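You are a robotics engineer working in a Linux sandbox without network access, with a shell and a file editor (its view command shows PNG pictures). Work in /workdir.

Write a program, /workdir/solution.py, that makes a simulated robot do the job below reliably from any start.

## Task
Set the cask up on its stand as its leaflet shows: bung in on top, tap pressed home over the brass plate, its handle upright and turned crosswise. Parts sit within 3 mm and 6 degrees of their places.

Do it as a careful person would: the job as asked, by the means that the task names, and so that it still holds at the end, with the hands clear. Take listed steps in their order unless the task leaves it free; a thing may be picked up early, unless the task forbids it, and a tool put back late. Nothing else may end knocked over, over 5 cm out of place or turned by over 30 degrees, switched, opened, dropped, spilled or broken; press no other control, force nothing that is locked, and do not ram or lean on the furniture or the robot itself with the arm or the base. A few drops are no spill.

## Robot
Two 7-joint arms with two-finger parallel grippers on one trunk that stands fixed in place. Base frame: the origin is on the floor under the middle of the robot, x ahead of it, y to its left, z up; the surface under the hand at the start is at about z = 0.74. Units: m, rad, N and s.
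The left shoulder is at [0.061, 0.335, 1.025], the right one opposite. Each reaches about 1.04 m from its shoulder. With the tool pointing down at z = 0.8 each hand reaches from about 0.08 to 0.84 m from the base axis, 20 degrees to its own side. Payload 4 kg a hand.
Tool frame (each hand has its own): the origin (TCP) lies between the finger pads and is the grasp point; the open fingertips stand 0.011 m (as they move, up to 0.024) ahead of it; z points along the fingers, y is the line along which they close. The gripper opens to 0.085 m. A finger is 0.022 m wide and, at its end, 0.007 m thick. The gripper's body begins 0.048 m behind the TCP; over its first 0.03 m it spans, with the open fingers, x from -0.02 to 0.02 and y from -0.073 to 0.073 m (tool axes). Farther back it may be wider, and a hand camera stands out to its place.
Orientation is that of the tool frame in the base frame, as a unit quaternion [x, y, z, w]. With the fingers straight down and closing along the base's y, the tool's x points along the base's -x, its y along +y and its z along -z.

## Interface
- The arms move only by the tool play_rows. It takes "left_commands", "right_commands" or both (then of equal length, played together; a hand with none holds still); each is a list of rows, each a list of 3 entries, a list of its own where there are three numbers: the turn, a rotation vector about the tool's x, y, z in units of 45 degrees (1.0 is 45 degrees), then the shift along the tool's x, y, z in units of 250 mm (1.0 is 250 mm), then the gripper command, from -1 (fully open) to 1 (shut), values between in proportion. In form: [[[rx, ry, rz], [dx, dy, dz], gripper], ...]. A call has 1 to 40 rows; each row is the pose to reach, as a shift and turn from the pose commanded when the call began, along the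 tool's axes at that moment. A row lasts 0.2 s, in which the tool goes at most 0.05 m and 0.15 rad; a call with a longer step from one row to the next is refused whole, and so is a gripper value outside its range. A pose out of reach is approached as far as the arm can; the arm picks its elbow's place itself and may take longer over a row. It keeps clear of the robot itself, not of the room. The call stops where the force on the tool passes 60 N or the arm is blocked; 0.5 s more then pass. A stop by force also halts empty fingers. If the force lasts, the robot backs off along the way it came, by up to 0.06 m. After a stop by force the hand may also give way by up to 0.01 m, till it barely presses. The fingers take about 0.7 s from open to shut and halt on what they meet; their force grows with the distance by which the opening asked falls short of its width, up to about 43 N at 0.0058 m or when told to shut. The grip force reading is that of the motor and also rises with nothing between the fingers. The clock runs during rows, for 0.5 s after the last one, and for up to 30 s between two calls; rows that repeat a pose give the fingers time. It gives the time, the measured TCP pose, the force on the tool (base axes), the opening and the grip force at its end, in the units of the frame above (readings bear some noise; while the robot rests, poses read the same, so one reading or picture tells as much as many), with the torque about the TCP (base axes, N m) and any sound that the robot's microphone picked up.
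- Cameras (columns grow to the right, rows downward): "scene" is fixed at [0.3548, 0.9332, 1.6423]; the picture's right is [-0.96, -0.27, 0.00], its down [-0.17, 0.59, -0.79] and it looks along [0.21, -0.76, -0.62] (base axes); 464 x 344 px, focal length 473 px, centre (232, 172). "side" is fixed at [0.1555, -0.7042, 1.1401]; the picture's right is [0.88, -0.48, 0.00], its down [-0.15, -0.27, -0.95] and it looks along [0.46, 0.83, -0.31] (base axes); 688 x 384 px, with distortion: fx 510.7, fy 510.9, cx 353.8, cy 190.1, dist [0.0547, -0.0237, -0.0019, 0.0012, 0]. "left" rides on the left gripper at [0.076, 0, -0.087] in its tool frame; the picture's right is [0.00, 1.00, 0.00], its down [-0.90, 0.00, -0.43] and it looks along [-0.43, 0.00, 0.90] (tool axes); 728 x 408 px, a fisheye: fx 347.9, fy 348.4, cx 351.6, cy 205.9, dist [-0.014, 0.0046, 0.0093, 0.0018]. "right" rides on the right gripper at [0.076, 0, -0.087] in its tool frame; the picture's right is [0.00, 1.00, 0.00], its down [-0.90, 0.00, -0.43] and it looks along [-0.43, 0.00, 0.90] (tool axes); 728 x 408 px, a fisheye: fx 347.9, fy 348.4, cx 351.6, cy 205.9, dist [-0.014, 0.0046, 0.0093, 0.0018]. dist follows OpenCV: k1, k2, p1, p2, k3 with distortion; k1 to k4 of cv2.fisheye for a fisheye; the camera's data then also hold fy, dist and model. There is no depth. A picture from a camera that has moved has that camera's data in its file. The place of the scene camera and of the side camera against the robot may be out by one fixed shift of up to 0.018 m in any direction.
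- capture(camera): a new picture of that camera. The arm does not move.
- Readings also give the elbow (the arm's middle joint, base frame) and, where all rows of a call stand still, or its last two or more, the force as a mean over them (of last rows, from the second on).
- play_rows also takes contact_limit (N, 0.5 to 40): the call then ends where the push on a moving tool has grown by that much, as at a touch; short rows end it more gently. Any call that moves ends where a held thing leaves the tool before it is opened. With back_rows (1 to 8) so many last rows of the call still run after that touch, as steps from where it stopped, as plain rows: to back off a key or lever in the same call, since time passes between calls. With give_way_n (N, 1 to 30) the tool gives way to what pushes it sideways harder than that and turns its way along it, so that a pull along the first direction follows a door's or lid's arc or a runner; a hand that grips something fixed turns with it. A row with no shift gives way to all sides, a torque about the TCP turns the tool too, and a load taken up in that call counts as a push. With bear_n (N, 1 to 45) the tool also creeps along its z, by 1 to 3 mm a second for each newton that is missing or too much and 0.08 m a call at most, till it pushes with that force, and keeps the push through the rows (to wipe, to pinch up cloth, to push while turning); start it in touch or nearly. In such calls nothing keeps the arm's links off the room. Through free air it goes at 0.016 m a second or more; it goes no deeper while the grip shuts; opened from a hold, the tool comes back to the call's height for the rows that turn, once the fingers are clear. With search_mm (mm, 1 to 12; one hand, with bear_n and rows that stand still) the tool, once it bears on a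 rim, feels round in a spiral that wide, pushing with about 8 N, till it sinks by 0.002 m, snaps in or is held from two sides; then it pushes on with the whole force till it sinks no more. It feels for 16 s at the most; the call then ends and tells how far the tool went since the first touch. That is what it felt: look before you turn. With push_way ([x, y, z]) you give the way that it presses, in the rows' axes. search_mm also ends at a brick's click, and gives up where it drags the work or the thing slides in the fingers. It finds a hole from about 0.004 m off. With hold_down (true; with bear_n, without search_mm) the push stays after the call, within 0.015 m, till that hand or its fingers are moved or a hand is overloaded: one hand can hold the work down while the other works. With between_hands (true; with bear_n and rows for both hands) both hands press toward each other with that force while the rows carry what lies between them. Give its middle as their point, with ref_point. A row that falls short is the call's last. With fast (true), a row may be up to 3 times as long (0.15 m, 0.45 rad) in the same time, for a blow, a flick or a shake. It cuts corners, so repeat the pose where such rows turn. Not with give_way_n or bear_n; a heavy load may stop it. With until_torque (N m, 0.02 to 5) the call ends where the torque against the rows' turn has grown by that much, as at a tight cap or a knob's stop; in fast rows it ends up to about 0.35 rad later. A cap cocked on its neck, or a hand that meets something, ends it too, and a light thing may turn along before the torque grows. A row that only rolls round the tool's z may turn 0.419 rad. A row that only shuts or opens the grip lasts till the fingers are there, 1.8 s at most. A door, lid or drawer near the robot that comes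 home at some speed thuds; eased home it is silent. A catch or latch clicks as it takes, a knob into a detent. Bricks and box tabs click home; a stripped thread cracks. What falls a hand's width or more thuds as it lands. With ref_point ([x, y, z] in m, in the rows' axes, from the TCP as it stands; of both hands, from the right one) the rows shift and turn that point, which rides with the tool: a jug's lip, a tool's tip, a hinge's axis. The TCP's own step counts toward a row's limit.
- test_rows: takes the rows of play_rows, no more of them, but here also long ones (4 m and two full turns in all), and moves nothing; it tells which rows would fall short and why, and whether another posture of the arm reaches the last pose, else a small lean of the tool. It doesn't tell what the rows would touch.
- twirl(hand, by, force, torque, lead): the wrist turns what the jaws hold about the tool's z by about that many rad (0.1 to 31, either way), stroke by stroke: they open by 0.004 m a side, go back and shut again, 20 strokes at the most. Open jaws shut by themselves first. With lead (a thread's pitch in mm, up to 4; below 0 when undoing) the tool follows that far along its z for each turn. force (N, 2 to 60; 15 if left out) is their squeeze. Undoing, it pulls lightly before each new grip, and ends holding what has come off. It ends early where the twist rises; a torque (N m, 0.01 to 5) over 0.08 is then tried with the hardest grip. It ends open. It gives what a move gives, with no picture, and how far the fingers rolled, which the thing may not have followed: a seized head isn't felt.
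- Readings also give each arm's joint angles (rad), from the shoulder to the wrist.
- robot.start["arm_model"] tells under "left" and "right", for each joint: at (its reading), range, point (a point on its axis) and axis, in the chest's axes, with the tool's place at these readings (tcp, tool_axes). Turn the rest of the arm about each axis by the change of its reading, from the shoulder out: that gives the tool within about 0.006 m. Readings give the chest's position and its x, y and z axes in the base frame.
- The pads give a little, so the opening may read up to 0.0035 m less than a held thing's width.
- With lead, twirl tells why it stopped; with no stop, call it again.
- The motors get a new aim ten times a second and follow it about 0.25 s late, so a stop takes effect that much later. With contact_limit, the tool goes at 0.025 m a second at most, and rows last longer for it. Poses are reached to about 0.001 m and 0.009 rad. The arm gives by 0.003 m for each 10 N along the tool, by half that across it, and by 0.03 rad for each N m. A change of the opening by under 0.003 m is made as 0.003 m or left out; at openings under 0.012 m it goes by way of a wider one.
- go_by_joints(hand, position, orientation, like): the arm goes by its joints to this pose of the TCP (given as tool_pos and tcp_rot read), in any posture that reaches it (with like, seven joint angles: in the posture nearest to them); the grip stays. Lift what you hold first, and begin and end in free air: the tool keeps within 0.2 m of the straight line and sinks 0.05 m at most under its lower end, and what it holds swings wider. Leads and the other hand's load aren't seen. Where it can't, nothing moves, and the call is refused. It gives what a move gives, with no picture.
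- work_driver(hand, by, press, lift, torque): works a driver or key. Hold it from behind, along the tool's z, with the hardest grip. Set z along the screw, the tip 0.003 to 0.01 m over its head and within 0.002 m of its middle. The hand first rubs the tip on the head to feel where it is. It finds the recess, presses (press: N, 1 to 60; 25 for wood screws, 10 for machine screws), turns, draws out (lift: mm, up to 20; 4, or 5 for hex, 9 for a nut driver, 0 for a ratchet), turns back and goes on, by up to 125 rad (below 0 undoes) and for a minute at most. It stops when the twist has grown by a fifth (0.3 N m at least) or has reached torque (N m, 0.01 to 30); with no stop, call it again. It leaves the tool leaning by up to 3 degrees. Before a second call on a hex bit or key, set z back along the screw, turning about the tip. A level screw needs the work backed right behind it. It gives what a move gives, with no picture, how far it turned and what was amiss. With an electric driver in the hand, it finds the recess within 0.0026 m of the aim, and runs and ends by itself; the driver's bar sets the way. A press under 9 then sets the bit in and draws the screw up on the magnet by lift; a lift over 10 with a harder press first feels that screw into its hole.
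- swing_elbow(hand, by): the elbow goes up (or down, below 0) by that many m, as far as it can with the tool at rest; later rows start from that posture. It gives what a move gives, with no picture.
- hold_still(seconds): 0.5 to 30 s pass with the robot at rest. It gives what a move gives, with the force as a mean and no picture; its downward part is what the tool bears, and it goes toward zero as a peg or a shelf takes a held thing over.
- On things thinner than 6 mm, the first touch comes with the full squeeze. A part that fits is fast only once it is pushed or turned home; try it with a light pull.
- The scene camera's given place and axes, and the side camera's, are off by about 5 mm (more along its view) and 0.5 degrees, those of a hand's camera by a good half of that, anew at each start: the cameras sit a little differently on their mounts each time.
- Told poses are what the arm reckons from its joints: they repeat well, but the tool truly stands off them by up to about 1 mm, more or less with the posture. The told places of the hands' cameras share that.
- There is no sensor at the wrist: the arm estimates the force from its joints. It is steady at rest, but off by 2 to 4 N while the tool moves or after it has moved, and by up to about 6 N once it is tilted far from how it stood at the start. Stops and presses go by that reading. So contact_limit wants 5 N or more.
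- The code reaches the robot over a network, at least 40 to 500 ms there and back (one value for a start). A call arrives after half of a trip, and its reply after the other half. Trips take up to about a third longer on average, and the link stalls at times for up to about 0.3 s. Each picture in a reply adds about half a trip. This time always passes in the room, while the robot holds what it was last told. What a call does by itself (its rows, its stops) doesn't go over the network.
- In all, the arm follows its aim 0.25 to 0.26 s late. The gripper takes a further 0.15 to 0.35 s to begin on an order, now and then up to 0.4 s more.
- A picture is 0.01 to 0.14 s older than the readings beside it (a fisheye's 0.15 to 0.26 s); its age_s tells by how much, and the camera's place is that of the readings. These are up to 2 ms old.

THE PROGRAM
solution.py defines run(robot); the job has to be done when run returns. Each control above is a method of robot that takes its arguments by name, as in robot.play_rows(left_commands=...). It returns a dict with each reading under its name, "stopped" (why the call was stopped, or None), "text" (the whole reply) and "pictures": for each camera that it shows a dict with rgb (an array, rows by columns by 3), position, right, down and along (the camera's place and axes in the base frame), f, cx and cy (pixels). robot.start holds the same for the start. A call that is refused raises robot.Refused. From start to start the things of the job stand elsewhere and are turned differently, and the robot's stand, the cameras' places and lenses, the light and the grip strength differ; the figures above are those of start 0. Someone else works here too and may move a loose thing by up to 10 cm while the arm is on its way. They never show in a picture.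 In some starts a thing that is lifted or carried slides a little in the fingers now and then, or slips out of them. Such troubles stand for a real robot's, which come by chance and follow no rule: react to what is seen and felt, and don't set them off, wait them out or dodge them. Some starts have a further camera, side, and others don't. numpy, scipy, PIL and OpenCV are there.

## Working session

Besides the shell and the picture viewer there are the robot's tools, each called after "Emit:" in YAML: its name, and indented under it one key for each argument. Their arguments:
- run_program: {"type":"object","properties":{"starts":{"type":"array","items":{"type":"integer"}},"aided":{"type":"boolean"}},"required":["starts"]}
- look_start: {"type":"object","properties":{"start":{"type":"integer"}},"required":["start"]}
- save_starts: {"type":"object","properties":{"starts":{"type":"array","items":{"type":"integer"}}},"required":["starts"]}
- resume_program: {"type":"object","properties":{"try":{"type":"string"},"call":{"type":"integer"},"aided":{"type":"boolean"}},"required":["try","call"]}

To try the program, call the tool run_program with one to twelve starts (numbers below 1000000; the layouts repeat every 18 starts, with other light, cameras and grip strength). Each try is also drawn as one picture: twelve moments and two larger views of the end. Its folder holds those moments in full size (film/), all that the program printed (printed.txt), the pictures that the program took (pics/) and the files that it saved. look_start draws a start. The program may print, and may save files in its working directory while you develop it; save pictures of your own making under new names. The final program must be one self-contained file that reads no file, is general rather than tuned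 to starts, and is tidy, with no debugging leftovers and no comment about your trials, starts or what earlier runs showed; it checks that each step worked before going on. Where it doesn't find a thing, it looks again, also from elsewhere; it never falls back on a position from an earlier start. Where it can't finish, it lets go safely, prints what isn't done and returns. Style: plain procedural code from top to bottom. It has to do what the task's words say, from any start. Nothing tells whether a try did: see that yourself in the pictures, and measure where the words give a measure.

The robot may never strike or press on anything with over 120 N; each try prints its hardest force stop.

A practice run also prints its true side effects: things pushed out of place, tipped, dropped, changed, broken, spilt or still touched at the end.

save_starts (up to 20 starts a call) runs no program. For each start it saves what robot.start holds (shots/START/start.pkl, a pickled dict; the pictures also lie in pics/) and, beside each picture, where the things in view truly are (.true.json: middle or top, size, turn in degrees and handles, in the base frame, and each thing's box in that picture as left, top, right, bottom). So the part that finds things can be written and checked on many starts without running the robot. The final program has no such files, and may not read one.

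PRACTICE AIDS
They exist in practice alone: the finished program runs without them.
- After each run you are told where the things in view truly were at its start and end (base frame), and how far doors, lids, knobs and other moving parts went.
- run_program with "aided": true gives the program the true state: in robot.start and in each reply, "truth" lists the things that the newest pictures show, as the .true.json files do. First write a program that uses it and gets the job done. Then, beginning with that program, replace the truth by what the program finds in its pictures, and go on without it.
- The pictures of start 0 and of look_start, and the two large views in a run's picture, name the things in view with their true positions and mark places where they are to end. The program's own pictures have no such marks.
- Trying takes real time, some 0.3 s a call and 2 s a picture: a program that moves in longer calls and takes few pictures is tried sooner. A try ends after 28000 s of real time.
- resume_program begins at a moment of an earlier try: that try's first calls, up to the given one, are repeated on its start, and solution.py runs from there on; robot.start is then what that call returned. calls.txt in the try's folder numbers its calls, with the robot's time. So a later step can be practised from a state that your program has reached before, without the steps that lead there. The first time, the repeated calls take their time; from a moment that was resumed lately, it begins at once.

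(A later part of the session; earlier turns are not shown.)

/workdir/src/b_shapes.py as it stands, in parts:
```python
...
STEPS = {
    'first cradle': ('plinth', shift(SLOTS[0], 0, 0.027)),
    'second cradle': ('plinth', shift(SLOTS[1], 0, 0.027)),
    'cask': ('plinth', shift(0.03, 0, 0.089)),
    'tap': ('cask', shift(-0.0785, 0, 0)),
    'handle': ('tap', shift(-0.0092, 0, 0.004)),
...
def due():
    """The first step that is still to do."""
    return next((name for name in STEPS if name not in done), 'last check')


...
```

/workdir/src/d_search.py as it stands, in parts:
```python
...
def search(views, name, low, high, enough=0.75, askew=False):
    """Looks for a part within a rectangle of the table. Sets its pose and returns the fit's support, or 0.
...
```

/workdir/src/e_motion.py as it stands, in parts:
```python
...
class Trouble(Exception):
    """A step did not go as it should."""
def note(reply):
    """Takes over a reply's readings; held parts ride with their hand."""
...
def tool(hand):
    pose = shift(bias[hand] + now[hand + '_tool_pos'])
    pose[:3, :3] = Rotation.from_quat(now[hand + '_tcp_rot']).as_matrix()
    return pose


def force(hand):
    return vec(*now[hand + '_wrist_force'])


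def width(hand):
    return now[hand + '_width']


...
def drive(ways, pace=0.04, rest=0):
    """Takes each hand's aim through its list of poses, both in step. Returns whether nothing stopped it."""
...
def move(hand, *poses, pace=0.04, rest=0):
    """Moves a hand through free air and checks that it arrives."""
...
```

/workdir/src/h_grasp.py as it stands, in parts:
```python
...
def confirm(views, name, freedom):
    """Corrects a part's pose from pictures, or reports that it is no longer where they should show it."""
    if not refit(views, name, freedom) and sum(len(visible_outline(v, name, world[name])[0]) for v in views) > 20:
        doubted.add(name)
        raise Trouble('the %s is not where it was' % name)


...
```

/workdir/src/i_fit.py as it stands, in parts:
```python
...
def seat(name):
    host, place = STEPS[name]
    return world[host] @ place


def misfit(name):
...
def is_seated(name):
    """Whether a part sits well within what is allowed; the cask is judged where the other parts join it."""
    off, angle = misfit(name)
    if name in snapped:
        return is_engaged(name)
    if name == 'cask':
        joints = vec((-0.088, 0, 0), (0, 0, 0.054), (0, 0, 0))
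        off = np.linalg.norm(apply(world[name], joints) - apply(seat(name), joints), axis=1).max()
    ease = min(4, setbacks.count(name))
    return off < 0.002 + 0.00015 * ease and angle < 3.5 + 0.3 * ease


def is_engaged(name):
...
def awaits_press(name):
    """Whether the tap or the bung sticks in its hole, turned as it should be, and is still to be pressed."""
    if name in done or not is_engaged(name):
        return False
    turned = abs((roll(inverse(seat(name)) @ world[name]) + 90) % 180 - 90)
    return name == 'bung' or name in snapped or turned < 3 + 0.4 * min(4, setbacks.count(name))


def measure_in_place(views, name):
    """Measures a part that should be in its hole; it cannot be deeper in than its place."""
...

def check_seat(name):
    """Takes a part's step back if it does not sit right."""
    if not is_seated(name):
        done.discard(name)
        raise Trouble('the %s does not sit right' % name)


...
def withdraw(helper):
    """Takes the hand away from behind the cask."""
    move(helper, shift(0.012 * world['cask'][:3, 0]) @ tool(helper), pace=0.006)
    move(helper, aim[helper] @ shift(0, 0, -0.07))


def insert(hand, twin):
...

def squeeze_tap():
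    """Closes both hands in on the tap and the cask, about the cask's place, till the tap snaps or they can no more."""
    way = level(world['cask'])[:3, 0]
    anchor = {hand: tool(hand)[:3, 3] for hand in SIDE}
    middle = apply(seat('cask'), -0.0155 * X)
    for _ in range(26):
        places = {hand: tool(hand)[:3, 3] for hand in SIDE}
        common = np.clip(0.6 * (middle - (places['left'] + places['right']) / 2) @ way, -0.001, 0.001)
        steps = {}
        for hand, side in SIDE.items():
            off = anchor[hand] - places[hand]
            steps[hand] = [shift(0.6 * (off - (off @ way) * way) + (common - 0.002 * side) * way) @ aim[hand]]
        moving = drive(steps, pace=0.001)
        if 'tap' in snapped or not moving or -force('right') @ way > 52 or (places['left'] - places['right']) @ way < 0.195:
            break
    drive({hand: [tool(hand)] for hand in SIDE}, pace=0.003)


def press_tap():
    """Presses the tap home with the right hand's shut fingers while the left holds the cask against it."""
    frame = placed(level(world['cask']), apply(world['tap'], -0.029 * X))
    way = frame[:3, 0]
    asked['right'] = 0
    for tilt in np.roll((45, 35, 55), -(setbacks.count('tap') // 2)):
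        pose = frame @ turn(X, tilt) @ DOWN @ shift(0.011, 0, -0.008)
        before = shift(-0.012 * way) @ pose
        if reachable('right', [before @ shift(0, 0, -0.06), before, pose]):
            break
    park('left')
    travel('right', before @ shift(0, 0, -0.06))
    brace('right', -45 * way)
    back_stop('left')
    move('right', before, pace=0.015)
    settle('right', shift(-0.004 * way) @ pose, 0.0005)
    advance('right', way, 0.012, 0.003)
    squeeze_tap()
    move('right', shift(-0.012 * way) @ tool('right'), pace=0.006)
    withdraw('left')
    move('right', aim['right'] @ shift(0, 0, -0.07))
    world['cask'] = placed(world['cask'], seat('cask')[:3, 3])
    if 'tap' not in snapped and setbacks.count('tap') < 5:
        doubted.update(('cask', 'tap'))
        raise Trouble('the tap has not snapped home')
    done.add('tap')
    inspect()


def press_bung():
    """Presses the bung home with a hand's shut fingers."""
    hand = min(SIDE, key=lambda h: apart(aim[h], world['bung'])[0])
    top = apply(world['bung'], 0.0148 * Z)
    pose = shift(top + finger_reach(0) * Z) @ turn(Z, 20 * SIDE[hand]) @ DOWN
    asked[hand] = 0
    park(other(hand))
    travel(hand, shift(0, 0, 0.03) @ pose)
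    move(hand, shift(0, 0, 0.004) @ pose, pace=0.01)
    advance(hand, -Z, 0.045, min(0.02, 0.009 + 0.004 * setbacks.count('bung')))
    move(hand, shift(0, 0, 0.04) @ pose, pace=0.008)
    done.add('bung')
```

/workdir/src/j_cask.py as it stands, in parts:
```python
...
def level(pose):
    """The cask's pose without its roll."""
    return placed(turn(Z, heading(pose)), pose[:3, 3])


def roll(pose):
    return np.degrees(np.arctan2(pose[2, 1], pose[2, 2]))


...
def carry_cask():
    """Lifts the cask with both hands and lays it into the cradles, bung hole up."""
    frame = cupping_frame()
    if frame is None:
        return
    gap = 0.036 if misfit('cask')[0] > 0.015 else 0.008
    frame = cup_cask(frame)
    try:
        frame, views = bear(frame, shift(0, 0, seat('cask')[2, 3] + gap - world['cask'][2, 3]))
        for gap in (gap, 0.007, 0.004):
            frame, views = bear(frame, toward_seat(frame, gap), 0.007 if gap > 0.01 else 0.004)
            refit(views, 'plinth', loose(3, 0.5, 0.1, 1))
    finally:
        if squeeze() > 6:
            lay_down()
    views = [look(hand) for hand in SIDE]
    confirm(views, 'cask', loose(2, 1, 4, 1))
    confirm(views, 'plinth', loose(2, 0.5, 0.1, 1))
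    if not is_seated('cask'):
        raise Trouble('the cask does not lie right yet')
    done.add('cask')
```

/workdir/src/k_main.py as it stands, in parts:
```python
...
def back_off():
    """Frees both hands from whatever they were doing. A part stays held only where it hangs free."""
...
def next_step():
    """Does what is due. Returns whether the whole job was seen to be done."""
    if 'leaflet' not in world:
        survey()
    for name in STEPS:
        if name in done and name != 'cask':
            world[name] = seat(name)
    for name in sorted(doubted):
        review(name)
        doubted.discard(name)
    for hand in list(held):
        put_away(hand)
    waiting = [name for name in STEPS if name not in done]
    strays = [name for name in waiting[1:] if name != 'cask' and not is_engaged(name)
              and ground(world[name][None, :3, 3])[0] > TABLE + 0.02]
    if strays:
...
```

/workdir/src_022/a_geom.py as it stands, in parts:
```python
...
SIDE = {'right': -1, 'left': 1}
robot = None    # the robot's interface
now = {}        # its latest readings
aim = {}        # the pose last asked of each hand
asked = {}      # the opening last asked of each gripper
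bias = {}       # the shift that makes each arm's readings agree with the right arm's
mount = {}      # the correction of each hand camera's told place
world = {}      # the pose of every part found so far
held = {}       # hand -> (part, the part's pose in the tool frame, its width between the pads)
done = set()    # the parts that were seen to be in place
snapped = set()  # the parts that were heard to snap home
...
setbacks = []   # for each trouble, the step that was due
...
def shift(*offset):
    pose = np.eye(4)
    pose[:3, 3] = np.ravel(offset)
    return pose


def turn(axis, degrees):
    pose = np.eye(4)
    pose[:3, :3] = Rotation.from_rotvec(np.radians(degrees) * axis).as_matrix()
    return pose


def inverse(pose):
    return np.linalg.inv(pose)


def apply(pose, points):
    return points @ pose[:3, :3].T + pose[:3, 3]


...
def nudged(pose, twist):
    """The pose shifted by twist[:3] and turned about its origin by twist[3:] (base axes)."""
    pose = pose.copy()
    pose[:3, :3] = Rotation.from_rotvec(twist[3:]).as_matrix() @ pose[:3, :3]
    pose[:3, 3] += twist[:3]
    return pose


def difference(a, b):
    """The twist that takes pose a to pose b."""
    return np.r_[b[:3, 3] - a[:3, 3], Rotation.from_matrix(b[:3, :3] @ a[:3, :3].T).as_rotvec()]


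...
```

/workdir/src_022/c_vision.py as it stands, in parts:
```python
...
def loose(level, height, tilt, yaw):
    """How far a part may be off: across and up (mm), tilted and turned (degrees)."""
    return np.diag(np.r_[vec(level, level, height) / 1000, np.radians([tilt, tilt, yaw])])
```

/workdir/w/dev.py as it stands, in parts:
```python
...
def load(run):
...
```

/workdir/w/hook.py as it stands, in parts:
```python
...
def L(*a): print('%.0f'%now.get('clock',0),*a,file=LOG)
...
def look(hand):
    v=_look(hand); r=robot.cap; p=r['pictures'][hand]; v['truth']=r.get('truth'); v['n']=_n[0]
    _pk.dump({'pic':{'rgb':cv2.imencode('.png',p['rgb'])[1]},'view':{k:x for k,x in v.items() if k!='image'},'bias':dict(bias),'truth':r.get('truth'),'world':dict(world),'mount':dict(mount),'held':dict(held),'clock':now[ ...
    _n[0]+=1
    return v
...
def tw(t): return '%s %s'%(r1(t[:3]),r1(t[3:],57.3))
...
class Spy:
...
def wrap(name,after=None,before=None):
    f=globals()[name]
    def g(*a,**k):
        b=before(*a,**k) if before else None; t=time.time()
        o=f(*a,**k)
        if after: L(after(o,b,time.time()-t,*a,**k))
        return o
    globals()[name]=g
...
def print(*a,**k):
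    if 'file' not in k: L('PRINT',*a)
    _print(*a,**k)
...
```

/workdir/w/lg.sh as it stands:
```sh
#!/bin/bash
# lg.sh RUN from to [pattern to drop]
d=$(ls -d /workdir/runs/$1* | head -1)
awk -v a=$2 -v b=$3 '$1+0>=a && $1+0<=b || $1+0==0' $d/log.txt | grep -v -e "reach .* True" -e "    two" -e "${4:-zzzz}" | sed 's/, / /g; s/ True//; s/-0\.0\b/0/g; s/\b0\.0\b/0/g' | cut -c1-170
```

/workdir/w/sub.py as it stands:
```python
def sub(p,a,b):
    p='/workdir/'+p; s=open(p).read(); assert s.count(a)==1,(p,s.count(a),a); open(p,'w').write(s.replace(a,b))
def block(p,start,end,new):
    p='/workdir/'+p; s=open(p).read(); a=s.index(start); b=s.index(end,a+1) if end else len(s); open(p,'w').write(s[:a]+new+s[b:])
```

```bash
cd /workdir; for d in runs/026_start*; do echo "== $d"; grep -h -e PRESS -e PRINT $d/log.txt | cut -c1-150 | sed 's/, / /g' | uniq -f1 | head -9; done; echo; w/lg.sh 026_start7 520 620 | grep -v "refit plinth" | cut -c1-150
```

```text
== runs/026_start0
248 PRINT Trying again: the right arm was stopped: stopped in row 11 (right hand): the held thing left the tool; the commanded pose is now the measure
374 PRESS snap True forces [(-26 25) (-29 28) (-30 28) (-30 29) (-4 -1)] cap ([65 61] [163 30])
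396 PRINT Trying again: the cask does not sit right
522 PRINT Trying again: the right arm was stopped: stopped in row 13 (right hand): the held thing left the tool; the commanded pose is now the measure
622 PRINT The cask is set up.
622 PRINT 622 s robot 581 s real done 6 setbacks ['tap' 'cask' 'bung']
== runs/026_start1
247 PRINT Trying again: the tap is not where it was
373 PRESS snap True forces [(-14 17) (-16 20) (-19 23) (-20 26) (1 5)] cap ([191 405] [42 45])
537 PRINT The cask is set up.
537 PRINT 537 s robot 520 s real done 6 setbacks ['tap']
== runs/026_start2
134 PRINT Trying again: the right arm was stopped: stopped in row 4 (right hand): the held thing left the tool; the commanded pose is now the measured
170 PRINT Trying again: the right arm was stopped: stopped in row 1 (right hand): the held thing left the tool; the commanded pose is now the measured
408 PRESS snap True forces [(-29 34) (-34 36) (-35 37) (-34 39) (-2 2)] cap ([747 132] [40 45])
430 PRINT Trying again: the cask does not sit right
686 PRINT The cask is set up.
686 PRINT 686 s robot 662 s real done 6 setbacks ['second cradle' 'second cradle' 'cask' 'cask']
== runs/026_start3
251 PRINT Trying again: the cask does not lie right yet
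417 PRESS snap True forces [(-27 29) (-30 31) (-32 33) (-33 33) (1 0)] cap ([149 73] [38 44])
582 PRINT Trying again: the cask does not sit right
660 PRINT The cask is set up.
660 PRINT 660 s robot 645 s real done 6 setbacks ['cask' 'cask']
== runs/026_start7
77 PRINT Trying again: the right arm was stopped: stopped in row 4 (right hand): the held thing left the tool; the commanded pose is now the measured 
247 PRINT Trying again: the cask does not lie right yet
467 PRESS snap True forces [(-23 27) (-25 30) (-28 30) (-29 32) (0 1)] cap ([136 98] [37 45])
618 PRINT The cask is set up.
618 PRINT 618 s robot 620 s real done 6 setbacks ['first cradle' 'cask' 'cask' 'cask']
== runs/026_start8
313 PRESS snap True forces [(-29 30) (-31 32) (-33 34) (-35 36) (-3 1)] cap ([424 231] [40 44])
349 PRINT Trying again: the right hand cannot get where it is needed
352 PRINT Trying again: there is no place to put the handle down
379 PRINT there is no place to put the handle down
383 PRINT the right hand did not reach its pose
384 PRINT Not done: handle bung last check
384 PRINT 384 s robot 456 s real done 4 setbacks ['handle' 'handle' 'handle' 'handle' 'handle' 'handle' 'handle' 'handle' 'handle' 'handle'

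531   advance right gone 35.3 of 34.5 lag [-0.1 0.4 1.4] F [0.7 -0.8 -0.6] moved [0 0.5 -35.3]
542   refit cask v[101 102] 0.78 d [0 -0.1 0.1] [6.7 0.1 -0.1] err [-0.3 -1.2 0.7] tilt 90
542   refit tap v[101 102] 0.77 d [-0.5 0.3 0] [1.1 1.2 -0.3] err [-0.8 -1.3 0] tilt 90
542   refit handle v[101 102] 0.93 d [0.3 0.2 0.1] [-0.2 -0.1 -0.2] err [-0.6 -1.2 0.3] tilt 4
542 SEATED handle B [509 51] y-90 | cask[32 1 848] y-90 t90 tap[-46 1 848] y-90 t90 hand[-55 1 852] y-90 t4
542 MISFIT handle 0.4 mm 0.3 deg [0.3 0.2 0.1]
542 plan bung 2s right open 48 hold [0 0 27.2] pick yaw -60 [0 0] goal yaw -15 [7.4 0]
548   refit bung v[103] 0.95 d [0.1 0.2 0] [0.1 -0.2 0] err [0.5 -0.6 -0.2] tilt 0
551   refit bung v[103 104] 0.96 d [0 0 0.1] [-0.1 -0.1 0] err [0.5 -0.6 -0.1] tilt 0
564   refit cask v[105] 0.98 d [0.2 -0.4 -0.5] [-7.7 -0.1 0] err [-0.1 -1.6 0.2] tilt 90
564   grip v[105] 0.83 0s w 31.5 d [0.3 -0.5 0.3] [0 -0.1 0] err [0.3 -0.4 0.1] tilt 7
573   refit cask v[105 106] 0.98 d [0.1 0.2 0] [0.1 -0.1 -0.1] err [0 -1.4 0.2] tilt 90
574   refit cask v[107] 0.99 d [-0.2 1.0 -0.5] [0 0 0] err [-0.2 -0.4 -0.2] tilt 90
574   grip v[106 107] 0.89 0s w 31.5 d [0.3 -0.1 -0.5] [0 0.2 0] err [-0.2 -0.8 0.1] tilt 1
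582   advance right gone 11.7 of 20.0 lag [-0.2 -0.6 -3.8] F [0.9 -1.5 5.9] moved [-0.2 0.9 -11.7]
594   refit cask v[108 109] 0.98 d [0.2 0.1 0] [0 0 0.2] err [0.1 -1.2 0.2] tilt 90
594   refit bung v[108 109] 0.81 d [-0.5 0.1 4.7] [0.1 -0.1 0] err [0.4 -0.9 -0.1] tilt 1
594 SEATED bung B [509 51] y-90 | cask[32 1 848] y-90 t90 tap[-46 1 848] y-90 t90 hand[-55 1 852] y-90 t4 bung[31 1 907] y82 t1
601   advance right gone 5.7 of 45.0 lag [-0.5 -0.7 -8.1] F [0.8 -0.1 12.7] moved [-0.3 0.9 -5.7]
614   refit cask v[110 111 112] 0.97 d [-0.4 0.3 0.4] [0 0.3 -0.1] err [-0.3 -1.0 0.6] tilt 90
614   refit tap v[110 111 112] 0.89 d [0.7 -0.1 -0.4] [3.3 -0.2 0.1] err [-0.1 -1.1 0.4] tilt 90
614 SEATED tap B [509 51] y-90 | cask[32 1 848] y-90 t90 tap[-46 1 848] y-90 t90 hand[-55 1 852] y-90 t4 bung[31 1 905] y82 t0
614   refit handle v[110 111 112] 0.94 d [0.8 0.3 -0.5] [-0.2 0 -0.2] err [-0.2 -1.0 -0.1] tilt 4
614 SEATED handle B [509 51] y-90 | cask[32 1 848] y-90 t90 tap[-46 1 848] y-90 t90 hand[-55 1 852] y-90 t4 bung[31 1 905] y82 t0
614   refit bung v[110 111 112] 0.80 d [-0.7 0.1 1.8] [-0.1 -0.2 0] err [0.1 -0.6 -0.6] tilt 0
614 SEATED bung B [509 51] y-90 | cask[32 1 848] y-90 t90 tap[-46 1 848] y-90 t90 hand[-55 1 852] y-90 t4 bung[31 1 905] y82 t0
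614 MISFIT tap 0.4 mm 3.3 deg [0 -0.1 -0.4]
614 MISFIT handle 0.8 mm 0.3 deg [0.8 0.3 0]
614 MISFIT bung 1.9 mm 0.3 deg [-0.7 0.1 1.8]
614 MISFIT cask 1.6 mm 0.4 deg [1.5 0.5 0.2]
618 PRINT The cask is set up.
618 PRINT 618 s robot 620 s real done 6 setbacks ['first cradle' 'cask' 'cask' 'cask']
```

```bash
cd /workdir; grep -n "cannot get" -B8 runs/026_start8/log.txt | cut -c1-330 | sed 's/, / /g' | head -14; tail -5 runs/026_start8/calls.txt
```

```text
139-334 MISFIT cask 1.5 mm 1.0 deg [1.5 0.2 0.0]
140-334   reach right True
141-334 plan handle 1s right open 52 hold [6.5 -0.0 29.8] pick yaw -211 [5.2 8.4] goal yaw -0 [-1.1 -10.1]
142-334   reach right True
143-339   refit handle v[49] True 0.94 d [-0.0 0.1 -0.1] [0.3 0.2 -0.3] err [0.7 -0.4 0.1] tilt 0
144-342   refit handle v[49 50] True 0.94 d [-0.1 0.0 -0.2] [-0.1 0.1 0.2] err [0.6 -0.4 -0.0] tilt 0
145-349   reach right right hand would fall short: row 5 6 7 (row 5: joint 6 7 at its end (1 is at the shoulder); short by 0.001 m and 0.07 rad; another posture of the arm reaches the last pose)
146-349   reach right right hand would fall short: row 6 7 8 (row 6: joint 6 7 at its end (1 is at the shoulder); short by 0.003 m and 0.07 rad; another posture of the arm reaches the last pose)
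147:349 PRINT Trying again: the right hand cannot get where it is needed
434 379.7 s test_rows
435 379.8 s test_rows
436 381.5 s play_rows
437 382.7 s play_rows
438 384.0 s play_rows
```

```bash
cd /workdir; awk '$2>=340 && $2<=353' runs/026_start8/calls.txt | head -14 | tr '\n' ';'; echo; sed -n '148,152p' runs/026_start8/log.txt | cut -c1-300; echo; w/lg.sh 026_start7 375 500 | grep -v "refit plinth\|SEATED" | cut -c1-140
```

```text
292 341.1 s play_rows;293 342.1 s hold_still;294 342.1 s capture;295 343.0 s play_rows;296 343.7 s play_rows;297 344.5 s play_rows;298 345.2 s play_rows;299 347.2 s play_rows;300 348.6 s play_rows;301 348.6 s test_rows;302 348.7 s test_rows;303 350.1 s play_rows;304 351.6 s play_rows;305 351.7 s test_rows;
352   reach right right hand would fall short: row 3, 4, 5 (row 3: joint 4 at its end (1 is at the shoulder); short by 0.14 m and 0.419 rad; no clear posture reaches the last pose from here; it does with the tool turne
352   reach right right hand would fall short: row 3, 4, 5 (row 3: joint 4 at its end (1 is at the shoulder); short by 0.14 m and 0.419 rad; no clear posture reaches the last pose from here; it does with the tool turne
352   reach right right hand would fall short: row 3, 4, 5 (row 3: joint 4 at its end (1 is at the shoulder); short by 0.156 m and 0.873 rad; no clear posture reaches the last pose from here; it does with the tool turn
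352   reach right right hand would fall short: row 3, 4, 5 (row 3: joint 4 at its end (1 is at the shoulder); short by 0.156 m and 0.873 rad; no clear posture reaches the last pose from here; it does with the tool turn
352   reach right right hand would fall short: row 5, 6, 7 (row 5: joint 4 at its end (1 is at the shoulder); short by 0.062 m and 5.044 rad; no clear posture reaches the last pose from here; it does with the tool turn

377   refit tap v[86] 0.96 d [0.4 0.2 0] [0.2 -0.3 0] err [0.7 -0.5 0.2] tilt 90
377   refit bung v[86] 0.85 d [0 0.2 0] [0 0 0] err [0.4 -0.7 -0.1] tilt 0
380   refit tap v[86 87] 0.96 d [0.2 -0.1 -0.5] [-0.1 -0.2 0.2] err [0.9 -0.6 -0.3] tilt 90
388   refit cask v[88] 0.94 d [0 -0.2 0.6] [0 0.1 0] err [0.5 -0.8 0.5] tilt 90
388   grip v[88] 0.78 0s w 21.9 d [-0.2 -0.6 -0.1] [0 0.2 0] err [1.1 -0.8 -0.6] tilt 90
398   refit cask v[88 89] 0.96 d [-0.1 0 0.3] [0 0 0] err [0.3 -0.7 0.8] tilt 90
399   refit cask v[90] 0.99 d [0.5 1.2 -0.6] [0 0 0] err [0.8 0.5 0.3] tilt 90
399   grip v[89 90] 0.91 0s w 21.9 d [0.3 -0.2 -0.6] [0 0 0] err [0 -0.4 0] tilt 90
408   advance left gone 4.6 of 5.0 lag [-0.9 -0.4 -0.2] F [0.6 -0.5 -1.6] moved [-4.6 0 0.1]
419   advance right gone 23.9 of 28.0 lag [4.7 -0.6 0.8] F [-7.6 -3.7 0.3] moved [23.9 0.1 0]
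434   refit cask v[91 92] 0.93 d [1.3 0.5 -0.2] [0 0 -0.1] err [-0.3 -1.2 0.6] tilt 90
434   refit tap v[91 92] 0.96 d [-2.1 0.2 -1.0] [-0.3 -0.8 0] err [-1.0 -0.5 0.6] tilt 93
446   advance left gone 4.6 of 5.0 lag [-0.6 -0.5 -0.1] F [1.4 -1.0 -2.3] moved [-4.6 -0.2 0]
454   advance right gone 6.9 of 12.0 lag [5.8 -0.3 0.9] F [-7.9 -3.6 1.7] moved [6.9 0.1 0.3]
464     !! 447 ['heard: snap'] None
467 PRESS snap forces [(-23 27) (-25 30) (-28 30) (-29 32) (0 1)] cap ([136 98] [37 45])
489   refit cask v[93 94 95] 0.96 d [1.2 1.3 0.6] [-0.8 0 0.5] err [-0.3 -1.0 0.6] tilt 90
489   refit tap v[93 94 95] 0.93 d [0.6 0 -0.3] [3.6 -0.3 0] err [0.8 -1.1 0.2] tilt 90
489 MISFIT tap 0.3 mm 3.6 deg [0 0 -0.3]
489 MISFIT cask 1.6 mm 0.6 deg [1.5 0.6 0.3]
489 plan handle 0s right open 52 hold [4.0 0 30.7] pick yaw -115 [-0.1 0] goal yaw 0 [0.7 0]
494   refit handle v[96] 1.00 d [-0.1 0.2 0] [0.1 0.3 0.2] err [0.3 -0.5 0.1] tilt 0
497   refit handle v[96 97] 1.00 d [0 0 -0.1] [-0.1 0 0.1] err [0.3 -0.5 0] tilt 0
```

```bash
cd /workdir; for s in 0 2 3; do echo == $s; grep -B9 "cask does not sit" runs/026_start$s/log.txt | grep -e "refit cask" -e "MISFIT cask" -e "SEATED tap" -e "refit plinth"| sed 's/, / /g; s/ True//' | cut -c1-150; done
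```

```text
== 0
396   refit plinth v[51 52 53] 0.98 d [-0.2 1.0 0.1] [-0.0 0.0 0.0] err [1.0 0.0 0.6] tilt 0
396   refit cask v[51 52 53] 0.94 d [2.1 1.2 0.2] [-1.0 0.1 -0.3] err [1.0 0.3 0.9] tilt 90
396 SEATED tap B [559 2] y-90 | cask[32 0 848] y-91 t90 tap[-46 1 848] y-91 t90
396 MISFIT cask 2.3 mm 2.3 deg [2.3 0.2 0.1]
== 2
430   refit plinth v[56 57 58] 0.96 d [-0.9 0.6 0.0] [0.0 0.0 -0.0] err [-0.8 0.4 0.0] tilt 0
430   refit cask v[56 57 58] 0.94 d [0.6 0.8 -0.3] [-0.5 -0.1 0.1] err [-0.4 0.5 -0.2] tilt 90
430 SEATED tap B [458 51] y-90 | cask[31 0 848] y-91 t90 tap[-47 1 848] y-91 t90
430 MISFIT cask 1.5 mm 1.2 deg [1.5 0.2 -0.3]
616 SEATED tap B [458 51] y-90 | cask[31 0 848] y-90 t90 tap[-47 1 848] y-90 t90 hand[-56 1 852] y-89 t2 bung[31 3 902] y-126 t2
616 MISFIT cask 0.6 mm 2.1 deg [0.5 0.2 -0.1]
== 3
582 SEATED tap B [509 51] y-90 | cask[31 0 848] y-90 t90 tap[-47 0 848] y-90 t90 hand[-57 0 852] y89 t1 bung[31 2 902] y131 t2
582 MISFIT cask 1.1 mm 2.0 deg [1.1 0.2 0.2]
```

```bash
cd /workdir; for s in 1 2 3; do echo == $s; awk '/plan bung/{f=1} f' runs/026_start$s/log.txt | grep -v "reach\|refit plinth\|    two\|refit tap\|refit handle\|SEATED tap\|SEATED handle" | sed 's/, / /g; s/ True//; s/-0\.0\b/0/g; s/\b0\.0\b/0/g; s/B \[.*hand/hand/' | cut -c1-130 | sed -n '1p;4,17p'; done
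```

```text
== 1
452 plan bung 3s right open 48 hold [-3.1 -1.8 26.9] pick yaw -150 [5.0 -8.6] goal yaw -15 [3.8 9.7]
478   refit cask v[62] 0.99 d [0 0.2 0] [0 0 0] err [-0.9 1.3 0.1] tilt 90
478   grip v[62] 0.90 0s w 31.5 d [0.2 0.6 0] [0 0 0] err [-0.1 1.0 -0.5] tilt 2
486   refit cask v[62 63] 0.97 d [0.1 -0.2 0] [-0.2 -0.1 0] err [-0.8 1.1 0.1] tilt 90
487   refit cask v[64] 0.88 d [-0.2 0.9 -0.8] [-3.0 0 0] err [-1.1 2.0 -0.7] tilt 90
487   grip v[63 64] 0.92 0s w 31.5 d [0.5 0.4 -0.3] [0 0.3 0] err [-0.1 1.2 0.3] tilt 2
498   advance right gone 13.6 of 20.0 lag [0.9 -0.4 -6.5] F [-0.5 -0.6 10.9] moved [0 0.8 -13.6]
511   refit cask v[65 66] 0.99 d [0.2 0 -0.1] [0 0 0.1] err [-0.6 1.1 0] tilt 90
511   refit bung v[65 66] 0.92 d [0.2 0.1 -1.9] [0 0.1 0] err [-0.5 1.2 -1.9] tilt 1
511 SEATED bung hand[-57 0 852] y-91 t4 bung[30 0 902] y-26 t1
519   advance right gone 5.9 of 45.0 lag [0.8 -1.1 -9.6] F [-0.4 0.4 14.7] moved [0.3 1.2 -5.9]
533   refit cask v[67 68 69] 0.98 d [-0.1 0.2 0.2] [0 0.1 -0.1] err [-0.7 1.3 0.3] tilt 90
533   refit bung v[67 68 69] 0.79 d [-0.3 -0.6 -1.5] [0.1 -0.3 0] err [0 1.8 -1.3] tilt 1
533 SEATED bung hand[-57 0 852] y-91 t4 bung[29 -1 902] y-26 t1
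533 MISFIT tap 0.5 mm 2.1 deg [0 -0.2 -0.4]
== 2
540 plan bung 2s right open 48 hold [0 0 27.2] pick yaw -105 [0 0] goal yaw -16 [-2.2 0.2]
563   refit cask v[82] 0.99 d [-0.4 0 -0.2] [0.2 0 0.1] err [-0.6 0.7 -0.4] tilt 90
563   grip v[82] 0.54 0s w 31.9 d [-0.3 0.7 1.3] [0.1 -1.3 0] err [1.0 0.6 -1.9] tilt 3
571   refit cask v[82 83] 0.94 d [0.1 0 0.1] [-0.1 0.1 0] err [-0.5 0.7 -0.2] tilt 90
573   refit cask v[84] 0.98 d [0.2 0.5 0] [0 0 0] err [-0.3 1.2 -0.3] tilt 90
573   grip v[83 84] 0.87 0s w 31.9 d [1.0 0.2 -1.3] [0 1.6 0] err [0.2 1.2 -0.4] tilt 2
582   advance right gone 18.7 of 20.0 lag [-1.1 -0.8 -0.8] F [-1.2 -0.1 3.1] moved [0.2 -1.0 -18.7]
595   refit cask v[85 86] 0.97 d [0.8 -0.1 0.1] [0 -0.1 0.1] err [-0.7 0.6 -0.1] tilt 90
595   refit bung v[85 86] 0.82 d [0.7 0.4 -1.3] [0 0 0] err [0.2 0 -1.5] tilt 2
595 SEATED bung hand[-56 1 852] y-90 t2 bung[31 3 902] y-126 t2
602   advance right gone 4.9 of 45.0 lag [-1.4 -1.4 -9.8] F [-0.9 -2.4 15.3] moved [0 0.6 -4.9]
616   refit cask v[87 88 89] 0.94 d [-0.3 0.1 0.3] [0 0.2 0.1] err [-1.0 0.8 0.1] tilt 90
616   refit bung v[87 88 89] 0.82 d [0.7 0.5 -1.3] [-0.1 -0.4 0] err [0 0.3 -1.2] tilt 2
616 SEATED bung hand[-56 1 852] y-89 t2 bung[31 3 902] y-126 t2
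616 MISFIT tap 0.3 mm 4.0 deg [0 -0.1 -0.3]
== 3
504 plan bung 2s right open 48 hold [0 0 27.2] pick yaw -60 [0 0] goal yaw -15 [-1.7 0]
524   refit cask v[72] 1.00 d [0.4 0.6 -0.6] [0.1 0 0] err [1.6 1.2 0] tilt 90
524   grip v[72] 0.93 0s w 31.2 d [-0.4 0.7 -0.1] [0 0.1 0] err [1.4 0 0] tilt 2
533   refit cask v[72 73] 0.98 d [0 -0.2 0.1] [-0.3 -0.2 0.1] err [1.6 1.0 0.1] tilt 90
534   refit cask v[74] 0.88 d [-0.1 0.2 -0.2] [-3.0 0 0] err [1.5 1.1 -0.2] tilt 90
534   grip v[73 74] 0.91 0s w 31.2 d [-0.3 -0.1 -0.3] [0 0.5 0] err [1.8 0.8 -0.4] tilt 2
546   advance right gone 18.3 of 20.0 lag [0.2 0.3 -1.6] F [3.0 -1.2 0.6] moved [-0.2 -1.5 -18.3]
560   refit cask v[75 76] 0.99 d [0.1 -0.2 0] [0 0.1 0] err [1.7 0.8 0.1] tilt 90
560   refit bung v[75 76] 0.85 d [0.1 -0.3 -1.4] [0.1 -0.1 0] err [1.7 0.2 -1.3] tilt 2
560 SEATED bung hand[-57 0 852] y89 t1 bung[30 2 902] y131 t2
568   advance right gone 5.1 of 45.0 lag [0.3 -0.6 -9.8] F [2.3 -1.8 12.7] moved [0.2 0.8 -5.1]
582   refit cask v[77 78 79] 0.98 d [0.2 -0.2 0.2] [0 -0.2 -0.1] err [0.9 0.6 0.3] tilt 90
582   refit bung v[77 78 79] 0.83 d [0.5 -0.3 -1.2] [0.2 -0.2 0] err [1.2 0 -0.9] tilt 2
582 SEATED bung hand[-57 0 852] y89 t1 bung[31 2 902] y131 t2
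582 MISFIT tap 0.5 mm 1.1 deg [0 -0.1 -0.5]
```

```bash
cd /workdir; python3 - <<'E'
exec(open('/workdir/w/sub.py').read())
p='src/i_fit.py'
block(p,'def squeeze_tap','def press_tap','''def squeeze_tap():
    """Closes both hands in on the tap and the cask, about the cask's place, till the tap snaps or they can no more."""
    way = level(world['cask'])[:3, 0]
    anchor = {hand: tool(hand) for hand in SIDE}
    middle = apply(seat('cask'), -0.0168 * X)
    for _ in range(26):
        left, right = tool('left')[:3, 3], tool('right')[:3, 3]
        common = np.clip(0.6 * (middle - (left + right) / 2) @ way, -0.001, 0.001)
        steps = {}
        for hand, side in SIDE.items():
            twist = 0.7 * difference(tool(hand), anchor[hand])
            twist[:3] += (common - 0.002 * side - twist[:3] @ way) * way
            steps[hand] = [nudged(aim[hand], twist)]
        moving = drive(steps, pace=0.001)
        if 'tap' in snapped or not moving or -force('right') @ way > 52 or (left - right) @ way < 0.195:
            break
    drive({hand: [tool(hand)] for hand in SIDE}, pace=0.003)


''')
sub(p,"""    move('right', aim['right'] @ shift(0, 0, -0.07))
""","""    move('right', aim['right'] @ shift(0, 0, -0.07))
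    raise_elbow('right')
""")
sub(p,"""    move(helper, aim[helper] @ shift(0, 0, -0.07))
""","""    move(helper, aim[helper] @ shift(0, 0, -0.07))
    raise_elbow(helper)
""")
sub(p,"min(0.02, 0.009 + 0.004 * setbacks.count('bung')))","0.026 if 'bung' in setbacks else 0.02)")
sub(p,"""        off = np.linalg.norm(apply(world[name], joints) - apply(seat(name), joints), axis=1).max()
    ease = min(4, setbacks.count(name))
""","""        off = np.linalg.norm(apply(world[name], joints) - apply(seat(name), joints), axis=1).max()
    if name == 'bung':
        off = max(off, world[name][2, 3] - seat(name)[2, 3] + 0.0012)
    ease = min(4, setbacks.count(name))
""")
sub(p,"""    host, place = STEPS[name]
    return world[host] @ place
""","""    """+'"""A part\'s place. The tap belongs level, even where the cask has rolled a little."""'+"""
    host, place = STEPS[name]
    return world[host] @ turn(X, -roll(world[host]) if name == 'tap' else 0) @ place
""")
sub(p,"turned < 3 + 0.4 * min(4, setbacks.count(name))","turned < 2.2 + 0.4 * min(4, setbacks.count(name))")
sub('src/k_main.py',"        if name in done and name != 'cask':\n","        if name in done and name not in ('cask', 'tap'):\n")
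s=open('/workdir/src/e_motion.py').read()
s+='''

def raise_elbow(hand):
    """Swings the elbow back up, where the arm has the most freedom."""
    note(robot.swing_elbow(hand=hand, by=0.4))
'''
open('/workdir/src/e_motion.py','w').write(s)
E
for s in 2 7 8; do python3 - $s <<'E'
import sys,re,pickle,glob
s=sys.argv[1]; d='/workdir/runs/026_start'+s
l=[x for x in open(d+'/log.txt') if 'SEATED tap' in x or 'refit tap' in x]
i=[k for k,x in enumerate(l) if 'SEATED' in x][0]; print(l[i-1][:60].strip())
n=int(re.search(r'v\[\d+, (\d+)\]',l[i-1]).group(1)); c=pickle.load(open(d+'/v%03d.pkl'%n,'rb'))['clock']
print(s,n,[x.strip() for x in open(d+'/calls.txt') if 'capture' in x and abs(float(x.split()[1])-c)<1])
E
done
```

```text
372   refit tap v[54, 55] True 0.85 d [-2.2, -0.0, -0.7] [1.
2 55 ['296 372.2 s capture']
434   refit tap v[91, 92] True 0.96 d [-2.1, 0.2, -1.0] [-0.
7 92 ['421 433.6 s capture']
281   refit tap v[44, 45] True 0.89 d [-2.0, 0.1, -1.2] [-0.
8 45 ['242 280.6 s capture']
```

```bash
cd /workdir; python3 - <<'E'
import re,glob
exec(open('/workdir/w/sub.py').read())
for f in glob.glob('/workdir/src/*.py'):
    s=open(f).read()
    s=re.sub(r"done\.add\((.*?)\)",r"tick_off(\1)",s); s=re.sub(r"done\.discard\((.*?)\)",r"done.pop(\1, None)",s)
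    open(f,'w').write(s)
sub('src/a_geom.py',"done = set()    # the parts that were seen to be in place","done = {}       # the parts that are in place, each with its pose on what bears it")
sub('src/i_fit.py','''def check_seat(name):
    """Takes a part's step back if it does not sit right."""
    if not is_seated(name):
        done.pop(name, None)
        raise Trouble('the %s does not sit right' % name)
''','''def tick_off(name):
    done[name] = inverse(world[STEPS[name][0]]) @ world[name]


def check_seat(name):
    """Ticks a part's step off if it sits right, and takes it back if not."""
    tick_off(name)
    if not is_seated(name):
        del done[name]
        raise Trouble('the %s does not sit right' % name)
''')
sub('src/i_fit.py',"        check_seat(name)\n        tick_off(name)\n","        check_seat(name)\n")
sub('src/k_main.py',"""    for name in STEPS:
        if name in done and name not in ('cask', 'tap'):
            world[name] = seat(name)
""","""    for name, (host, _) in STEPS.items():
        if name in done and name != 'cask':
            world[name] = world[host] @ done[name]
""")
sub('src/j_cask.py',"""    if not is_seated('cask'):
        raise Trouble('the cask does not lie right yet')
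    tick_off('cask')
""","""    check_seat('cask')
""")
E
grep -n "tick_off\|done.pop" src/*.py
cat > w/mkres.py <<'E'
"""mkres.py RUN n [RUN n ...]: restore(r) for several starts, told apart by the right hand's place"""
import sys,pickle,glob,numpy as np
print('STATES=[]; array=np.array')
for run,n in zip(sys.argv[1::2],sys.argv[2::2]):
    d=pickle.load(open(glob.glob('/workdir/runs/%s*/v%03d.pkl'%(run,int(n)))[0],'rb'))
    print('STATES.append((%r,%s))'%(d['clock'],','.join('{%s}'%', '.join('%r: array(%r)'%(a,b.tolist()) for a,b in d[k].items()) for k in('world','mount','bias'))))
print('''
def restore(r):
    global robot
    robot=Spy(r); now.update(r.start)
    c,w,m,b=min(STATES,key=lambda s:abs(s[0]-now['clock'])); world.update(w); mount.update(m); bias.update(b)
    for h in SIDE: aim[h]=tool(h); asked[h]=width(h)
def go_on(r):
    for _ in range(20):
        try:
            if next_step(): print('finished'); break
        except (Trouble, r.Refused) as trouble:
            print('Trying again:', trouble); setbacks.append(due()); back_off()
            if setbacks.count(due())>3: break
''')
E
python3 w/mkres.py 026_start2 55 026_start7 92 026_start8 45 > w/st.py
cat > w/e9.py <<'E'
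_sq=squeeze_tap
def squeeze_tap():
    global A0
    A0={h:tool(h) for h in SIDE}; _sq(); A0=None
A0=None
_dr=drive
def drive(ways,pace=0.04,rest=0):
    o=_dr(ways,pace,rest)
    if A0: L('  sq',*['%s %s F%d'%(h[0],tw(difference(A0[h],tool(h))),force(h)[0]) for h in SIDE])
    return o
wrap('raise_elbow',lambda o,b,t,hand:'  elbow %s %s -> %s q %s'%(hand,b,now[hand+'_elbow'],now[hand+'_joint angles']),lambda hand:now[hand+'_elbow'])
def run(r):
    restore(r)
    for n in('first cradle','second cradle','cask'): tick_off(n)
    views=[look('right')]; confirm(views,'cask',loose(3,0.5,2,1)); measure_in_place(views,'tap')
    go_on(r)
E
w/mk.sh w/hook.py w/st.py w/e9.py
```

```text
src/i_fit.py:66:def tick_off(name):
src/i_fit.py:72:    tick_off(name)
src/i_fit.py:298:    tick_off('tap')
src/i_fit.py:313:    tick_off('bung')
src/k_main.py:44:                done.pop(name, None)
src/k_main.py:47:    done.pop(name, None)
```

Emit:
resume_program:
  try: "026_start8"
  call: 242
  aided: true

```text
start 8: the program ran to its end; ended at 474 s after 163 calls; force stops 0; side effects: none; picture: runs/027_start8/film.png
truly, at the start (base frame, m): cask cradle middle [0.489, -0.1, 0.781], turned -90.0 degrees; cask cradle middle [0.564, -0.1, 0.781], turned -90.0 degrees; small oak cask middle [0.459, 0.32, 0.803], turned -90.0 degrees; tap handle middle [0.594, 0.061, 0.775], turned 59.0 degrees; wooden bung middle [0.558, -0.203, 0.765], turned 123.0 degrees; wooden cask tap middle [0.37, -0.06, 0.761], turned -90.0 degrees; cask plinth middle [0.459, 0.1, 0.759], turned -90.0 degrees; cask work board middle [0.459, 0.1, 0.756], turned -90.0 degrees; cask leaflet middle [0.831, 0.17, 0.873], turned -104.0 degrees
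truly, at the end (base frame, m): cask cradle middle [0.449, 0.102, 0.786], turned -90.0 degrees; cask cradle middle [0.529, 0.102, 0.786], turned -90.0 degrees; small oak cask middle [0.489, 0.102, 0.848], turned -90.0 degrees; tap handle middle [0.402, 0.102, 0.852], turned -90.0 degrees; wooden bung middle [0.489, 0.103, 0.901], turned 169.0 degrees; wooden cask tap middle [0.411, 0.102, 0.848], turned -90.0 degrees; cask plinth middle [0.458, 0.101, 0.759], turned -90.0 degrees; cask work board middle [0.459, 0.1, 0.756], turned -90.0 degrees; cask leaflet middle [0.831, 0.17, 0.873], turned -104.0 degrees
finished
```

```bash
cd /workdir; grep -e " sq " runs/027_start8/log.txt | sed 's/, / /g; s/-0\.0\b/0/g; s/\b0\.0\b/0/g' | awk 'NR%3==0'; grep -e elbow -e PRESS -e MISFIT -e advance -e "SEATED bung" -e '!!' runs/027_start8/log.txt | sed 's/, / /g; s/-0\.0\b/0/g; s/\b0\.0\b/0/g' | cut -c1-170
```

```text
300   sq r [-1.6 -0.1 0.1] [0 0.2 0.3] F-12 l [-2.2 0.4 0.6] [0.3 0 0.1] F15
304   sq r [-3.2 0.6 0.4] [0 -0.1 0.2] F-20 l [-3.9 0.8 0.6] [-0.1 -0.4 0.5] F24
307   sq r [-3.1 0.5 -0.1] [0 0.1 0.1] F-30 l [-4.0 1.1 0.2] [0.3 0 0.5] F32
312   sq r [-1.4 1.1 0.6] [0.2 0.3 0] F-3 l [-2.7 2.1 -0.4] [0.2 -0.6 0.2] F3
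292   advance left gone 4.6 of 5.0 lag [-0.5 -1.2 0.8] F [1.8 -0.4 0.7] moved [-4.6 0.3 0.3]
296   advance right gone 4.3 of 12.0 lag [3.0 -0.5 -0.7] F [-5.9 -3.0 -2.3] moved [4.3 0.5 0.5]
308     !! 25 ['heard: snap'] None
312 PRESS snap True forces [(-28 30) (-30 33) (-33 35) (-33 37) (-3 3)] cap ([388 317] [40 44])
318   elbow left [0.4121 0.54 1.1219] -> [0.3689 0.443 1.2869] q [-0.33 0.909 -0.71 1.262 -0.07 1.143 3.061]
322   elbow right [0.3651 -0.435 1.295] -> [0.3399 -0.4091 1.3291] q [-0.244 0.777 -1.082 2.159 0.054 0.087 2.562]
339 MISFIT tap 0.6 mm 1.9 deg [0 -0.2 -0.5]
339 MISFIT cask 0.6 mm 0.8 deg [-0.3 0.4 0.3]
385   advance right gone 34.8 of 34.5 lag [-0.4 -0.5 0.2] F [-1.3 0.1 0.4] moved [0.6 1.1 -34.8]
397 MISFIT handle 0.6 mm 1.0 deg [0 0 0.6]
437   advance right gone 16.0 of 20.0 lag [-0.5 -1.4 -4.1] F [-2.7 -1.2 6.4] moved [-0.2 1.0 -16.0]
449 SEATED bung B [458 101] y-90 | cask[31 1 848] y-90 t90 tap[-47 1 848] y-90 t90 hand[-56 1 852] y-90 t2 bung[31 1 905] y169 t4
460   advance right gone 6.9 of 45.0 lag [-1.8 -2.3 -22.1] F [-5.8 -3.0 30.1] moved [1.7 1.6 -6.9]
474 SEATED bung B [458 101] y-90 | cask[31 1 848] y-90 t90 tap[-47 1 848] y-90 t90 hand[-56 1 852] y-90 t1 bung[31 2 901] y169 t2
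474 MISFIT tap 0.1 mm 0.2 deg [0 0 -0.1]
474 MISFIT handle 0.8 mm 0.4 deg [0.7 0.2 0]
474 MISFIT bung 1.1 mm 0.3 deg [0.6 0.9 0]
474 MISFIT cask 0.6 mm 0.6 deg [0.5 0.3 0.1]
```

Emit:
resume_program:
  try: "026_start7"
  call: 421
  aided: true

```text
start 7: the program ran to its end; ended at 654 s after 187 calls; force stops 0; side effects: none; picture: runs/028_start7/film.png
truly, at the start (base frame, m): cask cradle middle [0.539, -0.15, 0.781], turned -90.0 degrees; cask cradle middle [0.614, -0.15, 0.781], turned -90.0 degrees; small oak cask middle [0.509, 0.27, 0.803], turned -90.0 degrees; tap handle middle [0.554, -0.23, 0.775], turned 157.0 degrees; wooden bung middle [0.345, -0.153, 0.765], turned 37.0 degrees; wooden cask tap middle [0.42, -0.11, 0.761], turned -90.0 degrees; cask plinth middle [0.509, 0.05, 0.759], turned -90.0 degrees; cask work board middle [0.509, 0.05, 0.756], turned -90.0 degrees; cask leaflet middle [0.842, -0.033, 0.873], turned -81.0 degrees
truly, at the end (base frame, m): cask cradle middle [0.499, 0.052, 0.786], turned -90.0 degrees; cask cradle middle [0.579, 0.052, 0.786], turned -90.0 degrees; small oak cask middle [0.539, 0.052, 0.848], turned -90.0 degrees; tap handle middle [0.452, 0.051, 0.852], turned -90.0 degrees; wooden bung middle [0.54, 0.052, 0.902], turned 81.0 degrees; wooden cask tap middle [0.461, 0.052, 0.848], turned -90.0 degrees; cask plinth middle [0.509, 0.051, 0.759], turned -90.0 degrees; cask work board middle [0.509, 0.05, 0.756], turned -90.0 degrees; cask leaflet middle [0.842, -0.033, 0.873], turned -81.0 degrees
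Trying again: the right arm was stopped: stopped in row 11 (right hand): the held thing left the tool; the commanded pose is now the measured one
finished
```

```bash
cd /workdir; grep -e elbow -e PRESS -e MISFIT -e advance -e "SEATED" -e '!!' runs/028_start7/log.txt | sed 's/, / /g; s/-0\.0\b/0/g; s/\b0\.0\b/0/g' | cut -c1-150 | uniq -f3; python3 - <<'E'
import pickle
d=pickle.load(open('/workdir/runs/028_start7/v001.pkl','rb')); print([t for t in d['truth'] if 'tap' in t['name']][0])
E
```

```text
435 SEATED tap B [509 51] y-90 | cask[32 0 848] y-90 t90 tap[-48 0 847] y-91 t93
447   advance left gone 4.9 of 5.0 lag [-0.3 -0.7 1.9] F [0.7 2.0 -2.9] moved [-4.9 0.1 -0.1]
452   advance right gone 4.9 of 12.0 lag [2.9 -0.5 0.1] F [-5.8 -2.2 0] moved [4.9 0.6 0.9]
461     !! 25 ['heard: snap'] None
464 PRESS snap True forces [(-22 25) (-26 28) (-28 31) (-29 31) (-1 0)] cap ([144 98] [37 45])
472   elbow left [0.4591 0.4602 1.06] -> [0.409 0.3791 1.255] q [-0.12 1.0 -0.541 0.99 -0.178 1.255 3.051]
476   elbow right [0.3712 -0.5121 1.243] -> [0.3271 -0.4471 1.3279] q [-0.386 0.778 -1.023 2.075 -0.295 0.272 3.046]
493 SEATED tap B [509 51] y-90 | cask[30 0 848] y-90 t90 tap[-49 1 848] y-90 t90
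493 MISFIT tap 0.3 mm 2.0 deg [0 -0.1 -0.3]
493 MISFIT cask 1.0 mm 0.7 deg [-0.5 0.6 0.7]
505     !! 58 ['heard: thud' 'stopped in row 11 (right hand): the held thing left the tool; the commanded pose is now the measured one'] stopped in ro
564   advance right gone 33.3 of 34.5 lag [-0.1 0.4 -0.7] F [2.6 -0.3 -1.1] moved [0.1 0.3 -33.3]
576 SEATED handle B [509 51] y-90 | cask[29 0 848] y-90 t90 tap[-49 0 848] y-90 t90 hand[-58 0 852] y-90 t2
576 MISFIT handle 0.3 mm 0.6 deg [0.2 -0.2 0]
616   advance right gone 12.8 of 20.0 lag [0.1 0.1 -4.2] F [0.7 -1.1 6.3] moved [0.6 0.3 -12.8]
629 SEATED bung B [509 51] y-90 | cask[29 0 848] y-90 t90 tap[-49 0 848] y-90 t90 hand[-58 0 852] y-90 t2 bung[29 -1 909] y81 t1
640   advance right gone 10.8 of 45.0 lag [-1.2 -1.3 -23.0] F [-2.7 -4.9 31.2] moved [0.9 1.9 -10.8]
654 SEATED tap B [509 51] y-90 | cask[30 1 848] y-90 t90 tap[-48 1 848] y-90 t90 hand[-57 0 852] y-90 t2 bung[31 1 902] y81 t0
654 MISFIT tap 0.4 mm 0.9 deg [0 -0.2 -0.4]
654 MISFIT handle 0.9 mm 0.2 deg [0.8 -0.2 0]
654 MISFIT bung 0.9 mm 0.2 deg [0.4 0.8 0]
654 MISFIT cask 0.7 mm 0.8 deg [-0.3 0.6 0.2]
{'name': 'tap handle', 'centre': [0.554, -0.23, 0.775], 'size': [0.036, 0.013, 0.05], 'yaw': 157.0, 'tilt': 0, 'foot_top_z': [0.75, 0.8]}
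```

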